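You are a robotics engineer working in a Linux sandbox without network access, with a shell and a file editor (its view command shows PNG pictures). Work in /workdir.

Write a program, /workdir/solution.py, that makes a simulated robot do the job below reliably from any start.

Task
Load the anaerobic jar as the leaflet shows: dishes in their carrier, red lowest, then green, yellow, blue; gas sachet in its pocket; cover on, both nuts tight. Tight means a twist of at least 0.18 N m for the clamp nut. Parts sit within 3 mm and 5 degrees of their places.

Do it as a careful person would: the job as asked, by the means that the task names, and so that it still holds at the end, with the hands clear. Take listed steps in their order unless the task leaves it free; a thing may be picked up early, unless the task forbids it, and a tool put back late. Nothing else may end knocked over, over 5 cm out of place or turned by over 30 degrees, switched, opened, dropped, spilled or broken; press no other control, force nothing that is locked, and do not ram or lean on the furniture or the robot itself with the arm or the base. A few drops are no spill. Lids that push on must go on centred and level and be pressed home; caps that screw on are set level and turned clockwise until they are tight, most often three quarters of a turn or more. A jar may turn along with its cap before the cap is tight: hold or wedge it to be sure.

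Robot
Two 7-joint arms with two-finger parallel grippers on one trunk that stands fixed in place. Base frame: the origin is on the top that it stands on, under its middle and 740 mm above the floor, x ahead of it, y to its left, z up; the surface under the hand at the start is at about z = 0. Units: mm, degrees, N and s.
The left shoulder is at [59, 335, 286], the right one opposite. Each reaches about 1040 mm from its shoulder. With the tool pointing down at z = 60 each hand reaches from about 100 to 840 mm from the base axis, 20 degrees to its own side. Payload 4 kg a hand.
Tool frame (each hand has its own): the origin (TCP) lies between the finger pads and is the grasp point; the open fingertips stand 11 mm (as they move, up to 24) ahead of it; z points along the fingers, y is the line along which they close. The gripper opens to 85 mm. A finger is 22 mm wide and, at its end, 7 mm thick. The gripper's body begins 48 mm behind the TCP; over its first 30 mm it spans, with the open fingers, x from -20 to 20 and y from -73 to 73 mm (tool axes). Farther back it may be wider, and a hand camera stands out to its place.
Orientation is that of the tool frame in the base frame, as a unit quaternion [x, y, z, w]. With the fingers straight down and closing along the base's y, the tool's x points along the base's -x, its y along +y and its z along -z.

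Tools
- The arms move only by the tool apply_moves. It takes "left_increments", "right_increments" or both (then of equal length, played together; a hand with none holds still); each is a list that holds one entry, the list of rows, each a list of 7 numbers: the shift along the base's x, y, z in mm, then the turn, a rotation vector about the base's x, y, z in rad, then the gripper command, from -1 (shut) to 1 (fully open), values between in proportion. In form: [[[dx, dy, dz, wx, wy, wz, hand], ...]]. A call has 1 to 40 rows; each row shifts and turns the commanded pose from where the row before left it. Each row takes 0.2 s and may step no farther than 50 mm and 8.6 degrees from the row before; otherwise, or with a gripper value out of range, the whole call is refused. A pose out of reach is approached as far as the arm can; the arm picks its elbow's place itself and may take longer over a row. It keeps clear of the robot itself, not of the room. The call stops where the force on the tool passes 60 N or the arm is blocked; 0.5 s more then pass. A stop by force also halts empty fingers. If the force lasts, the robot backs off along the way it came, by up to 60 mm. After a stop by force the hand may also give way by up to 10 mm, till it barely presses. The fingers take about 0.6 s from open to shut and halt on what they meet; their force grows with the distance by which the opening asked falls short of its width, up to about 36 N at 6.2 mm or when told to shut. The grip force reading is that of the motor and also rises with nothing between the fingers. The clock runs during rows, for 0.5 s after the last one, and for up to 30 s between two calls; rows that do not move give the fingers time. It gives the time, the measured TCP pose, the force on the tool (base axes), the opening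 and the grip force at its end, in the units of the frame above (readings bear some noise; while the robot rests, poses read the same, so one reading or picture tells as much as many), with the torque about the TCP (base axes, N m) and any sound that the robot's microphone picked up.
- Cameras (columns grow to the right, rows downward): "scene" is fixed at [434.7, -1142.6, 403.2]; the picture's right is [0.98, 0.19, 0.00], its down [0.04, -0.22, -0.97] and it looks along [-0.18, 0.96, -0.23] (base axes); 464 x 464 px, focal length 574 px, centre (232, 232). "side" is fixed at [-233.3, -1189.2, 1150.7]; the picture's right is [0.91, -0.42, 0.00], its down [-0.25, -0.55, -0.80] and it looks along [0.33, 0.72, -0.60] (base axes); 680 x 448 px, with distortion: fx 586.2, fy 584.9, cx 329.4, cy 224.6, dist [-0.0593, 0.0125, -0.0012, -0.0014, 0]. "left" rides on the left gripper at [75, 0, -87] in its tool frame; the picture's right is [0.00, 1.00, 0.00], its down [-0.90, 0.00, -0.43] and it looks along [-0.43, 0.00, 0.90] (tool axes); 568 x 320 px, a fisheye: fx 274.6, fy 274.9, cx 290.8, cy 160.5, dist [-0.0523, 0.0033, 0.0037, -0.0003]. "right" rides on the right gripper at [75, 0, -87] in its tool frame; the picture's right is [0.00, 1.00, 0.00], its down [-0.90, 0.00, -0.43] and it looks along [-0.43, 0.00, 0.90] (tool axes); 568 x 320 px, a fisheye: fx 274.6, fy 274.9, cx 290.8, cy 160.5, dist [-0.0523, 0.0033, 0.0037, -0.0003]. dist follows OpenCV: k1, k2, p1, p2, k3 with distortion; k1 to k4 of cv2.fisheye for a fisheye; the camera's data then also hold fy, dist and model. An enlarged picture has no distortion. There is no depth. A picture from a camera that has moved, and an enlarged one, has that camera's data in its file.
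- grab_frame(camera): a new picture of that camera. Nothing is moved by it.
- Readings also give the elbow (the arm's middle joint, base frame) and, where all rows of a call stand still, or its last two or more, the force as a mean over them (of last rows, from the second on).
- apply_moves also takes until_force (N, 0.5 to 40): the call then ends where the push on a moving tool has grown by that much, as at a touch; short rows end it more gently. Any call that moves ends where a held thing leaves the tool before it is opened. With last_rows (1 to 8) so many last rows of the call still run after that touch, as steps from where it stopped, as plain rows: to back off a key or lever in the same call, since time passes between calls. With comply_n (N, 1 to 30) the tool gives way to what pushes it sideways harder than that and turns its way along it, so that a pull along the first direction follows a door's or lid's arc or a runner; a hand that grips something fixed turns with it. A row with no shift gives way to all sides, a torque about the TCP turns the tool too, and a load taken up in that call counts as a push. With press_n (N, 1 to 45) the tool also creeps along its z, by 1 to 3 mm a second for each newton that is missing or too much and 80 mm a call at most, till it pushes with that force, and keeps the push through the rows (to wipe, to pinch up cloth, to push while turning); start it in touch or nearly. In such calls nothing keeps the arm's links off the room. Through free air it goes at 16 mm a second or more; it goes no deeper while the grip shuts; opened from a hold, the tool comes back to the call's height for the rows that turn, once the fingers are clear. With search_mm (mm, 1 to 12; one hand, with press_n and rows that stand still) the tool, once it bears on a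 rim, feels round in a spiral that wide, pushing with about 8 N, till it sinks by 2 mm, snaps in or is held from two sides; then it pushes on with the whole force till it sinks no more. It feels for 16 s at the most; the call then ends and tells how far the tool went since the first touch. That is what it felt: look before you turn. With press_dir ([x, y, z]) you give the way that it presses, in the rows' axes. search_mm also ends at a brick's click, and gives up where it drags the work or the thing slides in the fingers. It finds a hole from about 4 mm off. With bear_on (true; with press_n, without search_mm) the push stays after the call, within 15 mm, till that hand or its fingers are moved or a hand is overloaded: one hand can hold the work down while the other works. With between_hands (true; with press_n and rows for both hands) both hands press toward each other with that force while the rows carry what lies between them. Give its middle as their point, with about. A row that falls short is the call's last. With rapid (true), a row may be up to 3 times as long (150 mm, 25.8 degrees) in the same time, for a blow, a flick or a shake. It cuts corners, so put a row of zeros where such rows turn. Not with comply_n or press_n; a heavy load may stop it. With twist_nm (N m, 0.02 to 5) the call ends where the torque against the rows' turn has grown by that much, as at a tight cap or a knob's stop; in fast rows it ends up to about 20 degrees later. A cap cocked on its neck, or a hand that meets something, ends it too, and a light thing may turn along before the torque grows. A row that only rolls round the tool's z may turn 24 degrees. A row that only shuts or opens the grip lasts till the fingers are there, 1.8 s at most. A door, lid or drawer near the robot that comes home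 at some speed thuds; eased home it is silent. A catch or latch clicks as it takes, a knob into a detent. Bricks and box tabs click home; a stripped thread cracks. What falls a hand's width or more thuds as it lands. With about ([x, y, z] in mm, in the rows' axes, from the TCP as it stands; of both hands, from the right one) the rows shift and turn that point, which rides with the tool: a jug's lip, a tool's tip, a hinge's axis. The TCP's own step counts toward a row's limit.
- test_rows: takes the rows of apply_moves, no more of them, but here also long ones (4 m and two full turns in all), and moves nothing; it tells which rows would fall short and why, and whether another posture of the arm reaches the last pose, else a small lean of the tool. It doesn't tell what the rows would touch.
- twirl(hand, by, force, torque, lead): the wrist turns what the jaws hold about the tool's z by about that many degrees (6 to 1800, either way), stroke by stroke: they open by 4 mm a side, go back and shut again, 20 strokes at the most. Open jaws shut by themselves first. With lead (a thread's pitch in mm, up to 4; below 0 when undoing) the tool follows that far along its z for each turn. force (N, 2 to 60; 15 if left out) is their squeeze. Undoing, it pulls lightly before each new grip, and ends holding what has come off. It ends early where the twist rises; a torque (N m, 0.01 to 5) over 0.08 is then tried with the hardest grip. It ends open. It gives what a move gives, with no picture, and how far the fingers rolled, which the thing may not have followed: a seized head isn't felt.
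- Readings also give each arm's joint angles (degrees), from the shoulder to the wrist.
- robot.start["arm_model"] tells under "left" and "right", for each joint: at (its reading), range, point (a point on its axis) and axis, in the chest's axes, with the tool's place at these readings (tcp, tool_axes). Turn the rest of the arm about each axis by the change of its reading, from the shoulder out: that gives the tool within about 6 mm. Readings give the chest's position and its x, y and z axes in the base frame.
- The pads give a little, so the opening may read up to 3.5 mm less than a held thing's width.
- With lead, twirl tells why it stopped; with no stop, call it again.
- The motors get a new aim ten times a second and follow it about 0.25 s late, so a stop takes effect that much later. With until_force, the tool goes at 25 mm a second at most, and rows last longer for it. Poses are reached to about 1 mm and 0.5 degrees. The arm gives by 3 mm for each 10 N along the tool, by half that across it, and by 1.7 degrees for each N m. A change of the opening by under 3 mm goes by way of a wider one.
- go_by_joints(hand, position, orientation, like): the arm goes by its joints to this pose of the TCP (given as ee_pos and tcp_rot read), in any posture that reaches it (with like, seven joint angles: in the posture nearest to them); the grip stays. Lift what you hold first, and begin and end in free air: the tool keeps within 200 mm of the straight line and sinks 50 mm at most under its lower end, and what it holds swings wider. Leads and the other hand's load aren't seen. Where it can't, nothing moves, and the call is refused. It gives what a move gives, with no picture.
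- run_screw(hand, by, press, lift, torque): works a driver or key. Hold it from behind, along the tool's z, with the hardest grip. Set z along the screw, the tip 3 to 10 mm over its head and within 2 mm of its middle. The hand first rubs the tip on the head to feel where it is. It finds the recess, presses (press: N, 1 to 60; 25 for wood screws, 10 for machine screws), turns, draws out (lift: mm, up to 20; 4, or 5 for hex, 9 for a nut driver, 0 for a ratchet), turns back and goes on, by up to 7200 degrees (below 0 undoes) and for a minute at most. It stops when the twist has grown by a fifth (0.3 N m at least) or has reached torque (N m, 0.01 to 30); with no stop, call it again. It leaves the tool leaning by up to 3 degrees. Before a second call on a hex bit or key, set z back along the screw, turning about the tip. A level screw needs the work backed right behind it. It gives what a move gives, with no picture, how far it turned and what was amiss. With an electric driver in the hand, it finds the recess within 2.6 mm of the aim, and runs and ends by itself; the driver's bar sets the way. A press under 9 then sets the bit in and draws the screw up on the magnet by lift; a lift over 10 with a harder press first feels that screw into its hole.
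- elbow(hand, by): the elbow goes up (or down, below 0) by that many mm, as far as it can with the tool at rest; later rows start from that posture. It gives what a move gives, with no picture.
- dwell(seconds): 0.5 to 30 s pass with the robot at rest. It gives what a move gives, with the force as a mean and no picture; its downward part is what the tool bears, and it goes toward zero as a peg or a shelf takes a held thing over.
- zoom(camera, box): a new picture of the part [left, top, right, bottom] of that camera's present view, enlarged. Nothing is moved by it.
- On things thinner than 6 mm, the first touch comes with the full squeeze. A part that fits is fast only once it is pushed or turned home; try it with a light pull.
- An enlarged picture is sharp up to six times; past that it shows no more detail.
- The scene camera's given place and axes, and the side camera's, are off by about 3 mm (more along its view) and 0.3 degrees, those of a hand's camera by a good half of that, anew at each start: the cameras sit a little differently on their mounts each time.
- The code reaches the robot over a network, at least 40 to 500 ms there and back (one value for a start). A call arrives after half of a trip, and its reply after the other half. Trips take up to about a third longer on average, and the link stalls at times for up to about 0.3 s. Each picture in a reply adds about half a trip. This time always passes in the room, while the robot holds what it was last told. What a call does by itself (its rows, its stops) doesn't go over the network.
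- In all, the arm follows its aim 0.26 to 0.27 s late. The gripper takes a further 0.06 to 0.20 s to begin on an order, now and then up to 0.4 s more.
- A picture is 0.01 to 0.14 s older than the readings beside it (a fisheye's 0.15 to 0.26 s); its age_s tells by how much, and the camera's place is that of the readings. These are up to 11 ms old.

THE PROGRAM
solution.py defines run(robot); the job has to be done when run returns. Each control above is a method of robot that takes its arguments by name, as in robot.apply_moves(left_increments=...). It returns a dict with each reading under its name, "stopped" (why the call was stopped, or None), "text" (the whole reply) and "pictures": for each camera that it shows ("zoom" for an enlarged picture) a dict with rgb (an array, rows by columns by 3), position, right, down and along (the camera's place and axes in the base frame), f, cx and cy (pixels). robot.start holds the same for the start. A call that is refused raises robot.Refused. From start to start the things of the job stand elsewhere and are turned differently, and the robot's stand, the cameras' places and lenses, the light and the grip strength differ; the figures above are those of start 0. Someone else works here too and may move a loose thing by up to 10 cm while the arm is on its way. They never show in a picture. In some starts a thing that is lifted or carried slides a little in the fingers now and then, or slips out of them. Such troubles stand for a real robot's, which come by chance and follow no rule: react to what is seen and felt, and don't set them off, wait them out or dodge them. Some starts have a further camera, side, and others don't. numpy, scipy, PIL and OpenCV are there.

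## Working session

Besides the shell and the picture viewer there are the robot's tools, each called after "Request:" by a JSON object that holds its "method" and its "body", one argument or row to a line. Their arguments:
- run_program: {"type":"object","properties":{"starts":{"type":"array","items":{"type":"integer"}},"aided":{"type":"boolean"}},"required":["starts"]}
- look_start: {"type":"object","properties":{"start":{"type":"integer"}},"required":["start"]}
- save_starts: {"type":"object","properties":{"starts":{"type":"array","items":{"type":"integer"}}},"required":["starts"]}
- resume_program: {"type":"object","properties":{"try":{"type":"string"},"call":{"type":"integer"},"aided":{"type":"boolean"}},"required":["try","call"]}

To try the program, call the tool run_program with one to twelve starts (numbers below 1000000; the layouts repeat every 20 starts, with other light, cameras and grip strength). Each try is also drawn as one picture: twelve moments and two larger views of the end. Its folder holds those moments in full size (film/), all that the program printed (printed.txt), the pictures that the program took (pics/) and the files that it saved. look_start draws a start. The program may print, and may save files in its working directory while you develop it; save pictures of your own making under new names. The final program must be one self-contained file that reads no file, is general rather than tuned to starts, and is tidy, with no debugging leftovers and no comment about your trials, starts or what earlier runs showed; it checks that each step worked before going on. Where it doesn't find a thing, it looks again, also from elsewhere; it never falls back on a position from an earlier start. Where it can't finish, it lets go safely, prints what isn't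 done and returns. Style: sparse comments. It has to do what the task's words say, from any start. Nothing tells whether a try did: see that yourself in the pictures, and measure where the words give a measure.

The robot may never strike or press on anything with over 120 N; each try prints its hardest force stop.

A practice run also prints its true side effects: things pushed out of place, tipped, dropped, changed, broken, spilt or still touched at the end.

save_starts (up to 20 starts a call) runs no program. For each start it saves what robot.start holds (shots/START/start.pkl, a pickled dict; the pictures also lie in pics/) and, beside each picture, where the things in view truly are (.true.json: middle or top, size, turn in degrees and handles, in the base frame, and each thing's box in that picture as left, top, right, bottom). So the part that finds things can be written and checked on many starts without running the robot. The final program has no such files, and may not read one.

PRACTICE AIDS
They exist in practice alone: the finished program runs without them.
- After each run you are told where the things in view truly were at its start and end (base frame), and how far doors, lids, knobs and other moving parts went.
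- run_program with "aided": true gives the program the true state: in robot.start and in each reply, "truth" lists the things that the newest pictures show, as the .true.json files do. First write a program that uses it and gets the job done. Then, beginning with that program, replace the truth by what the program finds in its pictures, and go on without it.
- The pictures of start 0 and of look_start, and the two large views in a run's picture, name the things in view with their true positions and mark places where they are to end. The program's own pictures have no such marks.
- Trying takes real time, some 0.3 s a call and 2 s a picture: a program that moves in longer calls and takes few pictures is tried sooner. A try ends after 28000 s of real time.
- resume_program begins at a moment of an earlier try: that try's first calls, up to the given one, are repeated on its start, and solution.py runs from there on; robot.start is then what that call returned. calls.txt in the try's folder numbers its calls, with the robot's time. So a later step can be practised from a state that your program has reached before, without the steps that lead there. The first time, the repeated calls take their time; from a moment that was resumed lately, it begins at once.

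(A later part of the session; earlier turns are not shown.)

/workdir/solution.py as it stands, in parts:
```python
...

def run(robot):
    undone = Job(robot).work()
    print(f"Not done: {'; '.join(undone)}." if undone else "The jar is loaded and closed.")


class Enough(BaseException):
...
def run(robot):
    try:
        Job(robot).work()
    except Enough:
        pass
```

Request:
{"method": "resume_program", "body": {
  "try": "047_start137",
  "call": 1
}}

```text
start 137: the program crashed; ended at 1 s after 0 calls; force stops 0; side effects: none; picture: runs/048_start137/film.png
truly, at the start (base frame, mm): anaerobic jar middle [449.0, -83.0, 69.0], turned -173.0 degrees; dish carrier middle [404.0, 321.0, 50.0], turned -78.0 degrees; culture dish middle [208.0, 411.0, 8.0], turned -125.0 degrees; culture dish middle [288.0, -47.0, 8.0], turned 90.0 degrees; culture dish middle [268.0, 205.0, 8.0], turned -89.0 degrees; culture dish middle [62.0, -112.0, 8.0], turned -34.0 degrees; gas sachet middle [299.0, -164.0, 53.0], turned -103.0 degrees; jar cover middle [461.0, -306.0, 18.0], turned -83.0 degrees; clamp nut middle [391.0, 221.0, 9.0], turned -22.0 degrees; clamp nut middle [178.0, -295.0, 9.0], turned 102.0 degrees; jar leaflet middle [682.0, -107.0, 133.0], turned -88.0 degrees; sachet stand middle [299.0, -164.0, 15.0], turned -103.0 degrees
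truly, at the end (base frame, mm): anaerobic jar middle [449.0, -83.0, 69.0], turned -173.0 degrees; dish carrier middle [404.0, 321.0, 50.0], turned -78.0 degrees; culture dish middle [208.0, 411.0, 8.0], turned -125.0 degrees; culture dish middle [288.0, -47.0, 8.0], turned 90.0 degrees; culture dish middle [268.0, 205.0, 8.0], turned -89.0 degrees; culture dish middle [62.0, -112.0, 8.0], turned -34.0 degrees; gas sachet middle [299.0, -164.0, 53.0], turned -103.0 degrees; jar cover middle [461.0, -306.0, 18.0], turned -83.0 degrees; clamp nut middle [391.0, 221.0, 9.0], turned -22.0 degrees; clamp nut middle [178.0, -295.0, 9.0], turned 102.0 degrees; jar leaflet middle [682.0, -107.0, 133.0], turned -88.0 degrees; sachet stand middle [299.0, -164.0, 15.0], turned -103.0 degrees
Traceback (most recent call last):
  File "solution.py", line 1982, in run
    Job(robot).work()
    ~~~^^^^^^^
  File "solution.py", line 1471, in __init__
    super().__init__(robot)
    ~~~~~~~~~~~~~~~~^^^^^^^
  File "solution.py", line 1155, in __init__
    self.arms = [Arm(self.link, side) for side in ("left", "right")]
                 ~~~^^^^^^^^^^^^^^^^^
  File "solution.py", line 611, in __init__
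    self.first_view = View(link.reply["pictures"][side], self.mount, self.pose, self.opening)
                           ~~~~~~~~~~~~~~~~~~~~~~^^^^^^
KeyError: 'left'
```

Request:
{"method": "resume_program", "body": {
  "try": "047_start137",
  "call": 0
}}

```text
refused: call: 1 to 795 in that try
```

```bash
cd /workdir; python3 - <<'E'
s=open('solution.py').read()
s=s.replace('''def run(robot):
    try:
''','''def run(robot):
    robot.start["pictures"] = {side: robot.grab_frame(camera=side)["pictures"][side] for side in ("left", "right")}
    print(list(robot.start))
    try:
''')
open('solution.py','w').write(s)
E
grep -n "arm_model\|link.reply\|robot.start" solution.py; grep -n "arm_model" dev/*.py | head -5
```

```text
603:        model = link.reply["arm_model"][side]
604:        joints = np.array(model["point"]) + link.reply["chest position"]
611:        self.first_view = View(link.reply["pictures"][side], self.mount, self.pose, self.opening)
801:        self.robot, self.reply, self.state = robot, robot.start, dict(robot.start)
1981:    robot.start["pictures"] = {side: robot.grab_frame(camera=side)["pictures"][side] for side in ("left", "right")}
1982:    print(list(robot.start))
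dev/chain.py:4:        m=start['arm_model'][side]; s.at=np.array(m['at']); s.P=np.array(m['point'])+start['chest position']; s.A=unit(np.array(m['axis'])); s.rng=np.array(m['range'])
dev/final_v1.py:598:        model = link.reply["arm_model"][side]
dev/final_v2.py:600:        model = link.reply["arm_model"][side]
dev/final_v3.py:603:        model = link.reply["arm_model"][side]
dev/k1.py:5:        m=start['arm_model'][side]; s.at=np.array(m['at']); s.P=np.array(m['point'])+start['chest position']; s.A=unit(np.array(m['axis'])); s.rng=np.array(m['range'])
```

Request:
{"method": "resume_program", "body": {
  "try": "047_start137",
  "call": 1
}}

```text
start 137: the program ran to its end; ended at 259 s after 185 calls; force stops 0; side effects: none; picture: runs/049_start137/film.png
truly, at the start (base frame, mm): anaerobic jar middle [449.0, -83.0, 69.0], turned -173.0 degrees; dish carrier middle [404.0, 321.0, 50.0], turned -78.0 degrees; culture dish middle [208.0, 411.0, 8.0], turned -125.0 degrees; culture dish middle [288.0, -47.0, 8.0], turned 90.0 degrees; culture dish middle [268.0, 205.0, 8.0], turned -89.0 degrees; culture dish middle [62.0, -112.0, 8.0], turned -34.0 degrees; gas sachet middle [299.0, -164.0, 53.0], turned -103.0 degrees; jar cover middle [461.0, -306.0, 18.0], turned -83.0 degrees; clamp nut middle [391.0, 221.0, 9.0], turned -22.0 degrees; clamp nut middle [178.0, -295.0, 9.0], turned 102.0 degrees; jar leaflet middle [682.0, -107.0, 133.0], turned -88.0 degrees; sachet stand middle [299.0, -164.0, 15.0], turned -103.0 degrees
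truly, at the end (base frame, mm): anaerobic jar middle [449.0, -83.0, 69.0], turned -173.0 degrees; dish carrier middle [404.0, 321.0, 50.0], turned -78.0 degrees; culture dish middle [351.0, 469.0, 8.0], turned -91.0 degrees; culture dish middle [288.0, -47.0, 8.0], turned 90.0 degrees; culture dish middle [268.0, 205.0, 8.0], turned -89.0 degrees; culture dish middle [62.0, -112.0, 8.0], turned -34.0 degrees; gas sachet middle [299.0, -164.0, 53.0], turned -103.0 degrees; jar cover middle [461.0, -306.0, 18.0], turned -83.0 degrees; clamp nut middle [391.0, 221.0, 9.0], turned -22.0 degrees; clamp nut middle [178.0, -295.0, 9.0], turned 102.0 degrees; float bell middle [370.0, -460.0, 18.0], turned -90.0 degrees; silicone bung middle [290.0, -540.0, 16.0], turned -90.0 degrees
2, 0.6, 0.5] 66.5 R [280.1, -400.2, 399.9] None
166 apply_moves 231.8 [320.1, 405.9, 46.5] [-31.0, 37.3, 12.5, 126.7, -40.4, 45.0, -11.4] [275.5, 469.2, 622.2] [-0.3, 1.1, -0.3] 66.5 R [280.1, -400.2, 399.9] None
168 apply_moves 235.5 [324.3, 400.7, 173.6] [-11.4, 11.4, 5.9, 122.4, -2.6, 53.2, -3.6] [136.5, 352.0, 697.4] [0.5, -0.4, 0.3] 75.3 R [280.1, -400.3, 399.9] None
169 apply_moves 236.8 [325.8, 400.1, 173.4] [-12.5, 6.8, 2.6, 127.8, -0.2, 45.3, 15.4] [108.4, 345.5, 702.9] [0.5, 0.7, 0.1] 75.3 R [280.1, -400.2, 399.9] None
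170 apply_moves 239.0 [325.7, 400.3, 69.5] [-13.4, 22.9, 2.0, 136.5, -1.7, 20.5, 16.8] [218.3, 373.0, 669.7] [-0.5, 0.5, 0.0] 75.3 R [280.1, -400.2, 399.9] None
172 apply_moves 240.3 [325.7, 400.3, 49.1] [-14.7, 26.8, 0.8, 137.4, -2.4, 15.9, 17.8] [241.0, 384.1, 661.8] [0.3, 0.6, 0.2] 75.3 R [280.1, -400.2, 400.0] None
173 apply_moves 242.2 [326.2, 402.2, 29.5] [-15.3, 30.8, 0.5, 138.0, -2.4, 11.4, 18.2] [266.5, 391.3, 649.0] [0.3, 0.9, 1.0] 75.7 R [280.1, -400.2, 399.9] stopped in row 5 (left hand): the force on the tool changed by as much as was asked; the commanded pose now lies on the row's line, as far along as the tool got
Trying again: the left arm met something; stopped in row 5 (left hand): the force on the tool changed by as much as was asked; the commanded pose now lies on the row's line, as far along as the tool got.
174 apply_moves 248.6 [326.5, 401.6, 173.9] [-12.8, 6.9, 2.6, 127.5, -0.1, 45.6, 15.9] [108.9, 344.8, 703.7] [0.5, -0.2, 0.0] 75.3 R [280.1, -400.2, 399.9] None
176 apply_moves 250.4 [327.2, 395.9, 193.8] [-12.9, 4.6, 1.6, 125.3, -0.4, 50.1, 22.5] [92.8, 341.7, 705.3] [0.5, 0.2, 0.6] 85.5 R [280.1, -400.2, 399.9] None
177 apply_moves 252.4 [325.6, 371.3, 267.6] [-10.1, -2.6, -1.4, 116.8, 0.4, 65.5, 46.4] [39.9, 333.5, 706.7] [-0.2, 0.1, -0.2] 85.5 R [280.1, -400.2, 399.9] None
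178 apply_moves 254.4 [323.9, 346.8, 344.2] [-6.2, -6.2, -2.0, 105.4, -0.2, 80.8, 71.8] [15.4, 328.5, 705.1] [-1.1, 0.7, 0.6] 85.5 R [280.1, -400.2, 399.9] None
179 apply_moves 256.2 [319.9, 330.0, 400.0] [-2.6, -7.4, -2.1, 96.2, -0.1, 91.2, 90.5] [5.7, 335.0, 702.5] [0.9, -1.1, -0.1] 85.5 R [280.1, -400.2, 399.9] None
180 apply_moves 257.4 [319.8, 330.3, 400.0] [-2.6, -7.4, -2.1, 96.3, -0.1, 91.1, 90.5] [5.7, 335.0, 702.5] [-0.5, 0.4, -0.3] 85.5 R [280.1, -400.2, 399.9] None
183 apply_moves 258.6 [327.8, 331.0, 399.8] [-3.3, -6.2, -2.6, 95.2, -0.1, 91.0, 83.2] [16.5, 333.6, 703.6] [-0.3, 0.0, -0.4] 85.5 R [280.1, -400.2, 399.9] None
```

```bash
cd /workdir; cp dev/final_v3.py solution.py; grep -n -i "block\|Trying\|stopped" runs/049_start137/printed.txt | cut -c1-400; sed -n '/^14[0-9] /,/^17[4] /p' runs/049_start137/printed.txt | cut -c1-210
```

```text
1:['stopped', 'text', 'time', 'left_ee_pos', 'left_tcp_rot', 'left_ft_force', 'left_wrist_torque', 'left_width', 'left_grasp_force', 'left_joint angles', 'left_elbow', 'right_ee_pos', 'right_tcp_rot', 'right_ft_force', 'right_wrist_torque', 'right_width', 'right_grasp_force', 'right_joint angles', 'right_elbow', "left joints allow a turn about the tool's z of", 'chest position', 'chest axes', 'pic
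109:164 apply_moves 228.8 [319.8, 405.9, 26.4] [-32.1, 40.5, 11.0, 127.0, -42.8, 42.1, -8.5] [292.9, 479.6, 603.0] [-0.8, 0.4, 1.7] 56.5 R [280.1, -400.2, 399.9] stopped in row 7 (left hand): the force on the tool changed by as much as was asked; the commanded pose now lies on the row's line, as far along as the tool got
116:173 apply_moves 242.2 [326.2, 402.2, 29.5] [-15.3, 30.8, 0.5, 138.0, -2.4, 11.4, 18.2] [266.5, 391.3, 649.0] [0.3, 0.9, 1.0] 75.7 R [280.1, -400.2, 399.9] stopped in row 5 (left hand): the force on the tool changed by as much as was asked; the commanded pose now lies on the row's line, as far along as the tool got
117:Trying again: the left arm met something; stopped in row 5 (left hand): the force on the tool changed by as much as was asked; the commanded pose now lies on the row's line, as far along as the tool got.
140 apply_moves 193.0 [279.7, 399.9, 399.7] [16.0, -13.9, 24.5, 100.2, 5.6, 92.3, 8.1] [-31.7, 361.9, 694.1] [0.1, 0.1, -0.4] 85.1 R [377.3, -300.0, 317.7] None
141 apply_moves 195.2 [279.7, 399.9, 399.7] [16.0, -13.9, 24.5, 100.2, 5.6, 92.3, 8.1] [-31.7, 361.9, 694.1] [0.0, -0.8, 0.5] 85.1 R [311.5, -379.3, 375.9] None
142 apply_moves 196.9 [279.7, 399.9, 399.7] [16.0, -13.9, 24.5, 100.2, 5.6, 92.3, 8.1] [-31.7, 361.9, 694.1] [0.5, -0.7, -1.2] 85.1 R [279.8, -399.3, 401.1] None
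143 elbow 198.3 [279.7, 399.9, 399.7] [16.0, -13.9, 24.5, 100.2, 5.6, 92.3, 8.1] [-31.7, 361.9, 694.1] [-0.1, -0.2, 1.2] 85.1 R [280.2, -399.3, 401.0] None
144 apply_moves 199.5 [279.7, 399.9, 399.7] [16.0, -13.9, 24.5, 100.2, 5.6, 92.3, 8.1] [-31.7, 361.9, 694.1] [-0.1, 0.3, 0.0] 85.1 R [280.1, -400.2, 400.0] None
146 apply_moves 200.7 [279.6, 399.9, 399.6] [16.0, -13.9, 24.5, 100.2, 5.6, 92.3, 8.1] [-31.7, 361.9, 694.1] [-0.6, 0.0, 1.0] 75.0 R [280.1, -400.2, 399.9] None
147 apply_moves 202.5 [254.6, 408.6, 314.1] [10.0, -6.8, 28.1, 111.8, 3.0, 84.4, -3.4] [16.0, 341.9, 702.1] [0.0, -0.6, 0.0] 75.0 R [280.1, -400.2, 400.0] None
148 apply_moves 204.3 [228.7, 413.9, 228.9] [0.7, 6.0, 36.7, 121.4, -5.9, 74.7, -2.3] [108.5, 335.1, 704.1] [-0.2, -0.6, -0.1] 75.0 R [280.1, -400.2, 400.0] None
149 apply_moves 206.0 [212.3, 414.9, 170.9] [-7.7, 18.7, 41.6, 126.6, -15.0, 68.6, 5.0] [195.9, 356.3, 683.6] [0.0, -0.1, 0.6] 75.0 R [280.1, -400.2, 400.0] None
150 apply_moves 208.3 [212.0, 414.9, 71.9] [-16.1, 34.7, 34.3, 132.3, -27.4, 51.4, 18.5] [288.8, 404.5, 629.7] [-0.3, -0.4, 0.3] 75.0 R [280.1, -400.2, 399.9] None
152 apply_moves 209.6 [210.7, 415.3, 51.9] [-18.1, 37.6, 32.1, 133.4, -30.5, 47.2, 21.5] [304.1, 415.2, 617.6] [0.3, 0.5, -0.7] 75.0 R [280.1, -400.2, 399.9] None
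153 apply_moves 211.2 [211.1, 414.6, 31.0] [-19.6, 41.5, 29.6, 133.2, -33.2, 44.4, 23.7] [322.3, 430.4, 597.8] [0.1, -0.2, -0.6] 75.0 R [280.1, -400.2, 399.9] None
154 apply_moves 212.4 [211.6, 414.6, 26.7] [-20.0, 42.2, 29.1, 133.3, -33.9, 43.7, 24.2] [323.5, 434.1, 595.7] [-0.2, -0.2, 0.6] 75.0 R [280.1, -400.2, 399.9] None
155 apply_moves 213.9 [211.6, 414.7, 26.7] [-19.0, 42.1, 30.1, 133.6, -34.7, 43.5, 24.9] [327.0, 428.6, 598.0] [0.1, 0.6, 0.2] 56.5 R [280.1, -400.3, 399.9] None
156 apply_moves 215.2 [211.3, 414.5, 38.8] [-18.0, 40.1, 31.5, 133.5, -32.7, 45.4, 23.3] [317.6, 419.4, 605.5] [0.1, 0.1, 0.3] 56.5 R [280.1, -400.2, 399.9] None
158 elbow 216.9 [211.5, 414.9, 38.7] [-33.5, 37.1, 10.1, 132.9, -18.2, 39.4, 5.1] [267.1, 473.5, 620.9] [-0.3, 0.2, 0.5] 56.5 R [280.1, -400.2, 399.9] None
159 apply_moves 220.3 [297.9, 410.3, 173.8] [-27.5, 18.8, 17.4, 120.8, -24.1, 66.4, -23.0] [178.6, 398.9, 686.0] [0.3, 0.0, 0.4] 56.5 R [280.1, -400.2, 399.9] None
160 apply_moves 223.3 [320.0, 405.1, 66.9] [-30.5, 33.9, 13.5, 126.8, -38.8, 47.6, -13.5] [258.9, 453.1, 634.5] [0.8, 0.0, -0.7] 56.5 R [280.1, -400.2, 399.9] None
162 apply_moves 225.5 [319.9, 404.7, 33.5] [-31.5, 39.1, 11.4, 127.5, -42.4, 42.4, -9.7] [284.9, 475.1, 610.8] [-0.2, -0.3, -0.8] 56.5 R [280.1, -400.2, 399.9] None
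163 apply_moves 226.8 [320.0, 405.6, 29.3] [-31.9, 40.1, 11.2, 126.9, -42.4, 42.5, -9.0] [289.2, 477.6, 606.3] [-0.2, -0.2, -0.3] 56.5 R [280.1, -400.2, 399.9] None
164 apply_moves 228.8 [319.8, 405.9, 26.4] [-32.1, 40.5, 11.0, 127.0, -42.8, 42.1, -8.5] [292.9, 479.6, 603.0] [-0.8, 0.4, 1.7] 56.5 R [280.1, -400.2, 399.9] stopped in row 7 (left hand): the force on the tool 
165 apply_moves 230.3 [319.8, 405.9, 26.4] [-32.1, 40.5, 11.0, 127.0, -42.8, 42.1, -8.5] [288.8, 482.0, 605.5] [-0.2, 0.6, 0.5] 66.5 R [280.1, -400.2, 399.9] None
166 apply_moves 231.8 [320.1, 405.9, 46.5] [-31.0, 37.3, 12.5, 126.7, -40.4, 45.0, -11.4] [275.5, 469.2, 622.2] [-0.3, 1.1, -0.3] 66.5 R [280.1, -400.2, 399.9] None
168 apply_moves 235.5 [324.3, 400.7, 173.6] [-11.4, 11.4, 5.9, 122.4, -2.6, 53.2, -3.6] [136.5, 352.0, 697.4] [0.5, -0.4, 0.3] 75.3 R [280.1, -400.3, 399.9] None
169 apply_moves 236.8 [325.8, 400.1, 173.4] [-12.5, 6.8, 2.6, 127.8, -0.2, 45.3, 15.4] [108.4, 345.5, 702.9] [0.5, 0.7, 0.1] 75.3 R [280.1, -400.2, 399.9] None
170 apply_moves 239.0 [325.7, 400.3, 69.5] [-13.4, 22.9, 2.0, 136.5, -1.7, 20.5, 16.8] [218.3, 373.0, 669.7] [-0.5, 0.5, 0.0] 75.3 R [280.1, -400.2, 399.9] None
172 apply_moves 240.3 [325.7, 400.3, 49.1] [-14.7, 26.8, 0.8, 137.4, -2.4, 15.9, 17.8] [241.0, 384.1, 661.8] [0.3, 0.6, 0.2] 75.3 R [280.1, -400.2, 400.0] None
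173 apply_moves 242.2 [326.2, 402.2, 29.5] [-15.3, 30.8, 0.5, 138.0, -2.4, 11.4, 18.2] [266.5, 391.3, 649.0] [0.3, 0.9, 1.0] 75.7 R [280.1, -400.2, 399.9] stopped in row 5 (left hand): the force on the tool cha
Trying again: the left arm met something; stopped in row 5 (left hand): the force on the tool changed by as much as was asked; the commanded pose now lies on the row's line, as far along as the tool got.
174 apply_moves 248.6 [326.5, 401.6, 173.9] [-12.8, 6.9, 2.6, 127.5, -0.1, 45.6, 15.9] [108.9, 344.8, 703.7] [0.5, -0.2, 0.0] 75.3 R [280.1, -400.2, 399.9] None
```

```bash
cd /workdir; cmp solution.py runs/047_start148/solution.py && echo "solution.py is the version that ran the last ten"; python3 -m py_compile solution.py && echo compiles; grep -n "open(\|pickle\|truth\|#dev\|Enough" solution.py; grep -n "^import\|^from" solution.py; grep -n "# " solution.py | grep -v -- "-----"
```

```text
solution.py is the version that ran the last ten
compiles
5:import contextlib
6:import copy
7:import functools
8:import itertools
10:import cv2
11:import numpy as np
12:from scipy import ndimage
13:from scipy.spatial import cKDTree
14:from scipy.spatial.transform import Rotation
885:        # A leaflet leans back from its lower edge.
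1264:            # A held cover hides the jar's lugs unless its ears run along them.
1475:    # Taking up and setting down
1533:            # Its seam and its band run close to its edges, and can be taken for them.
1587:    # Placing
1704:    # Nuts
1849:    # The whole
```

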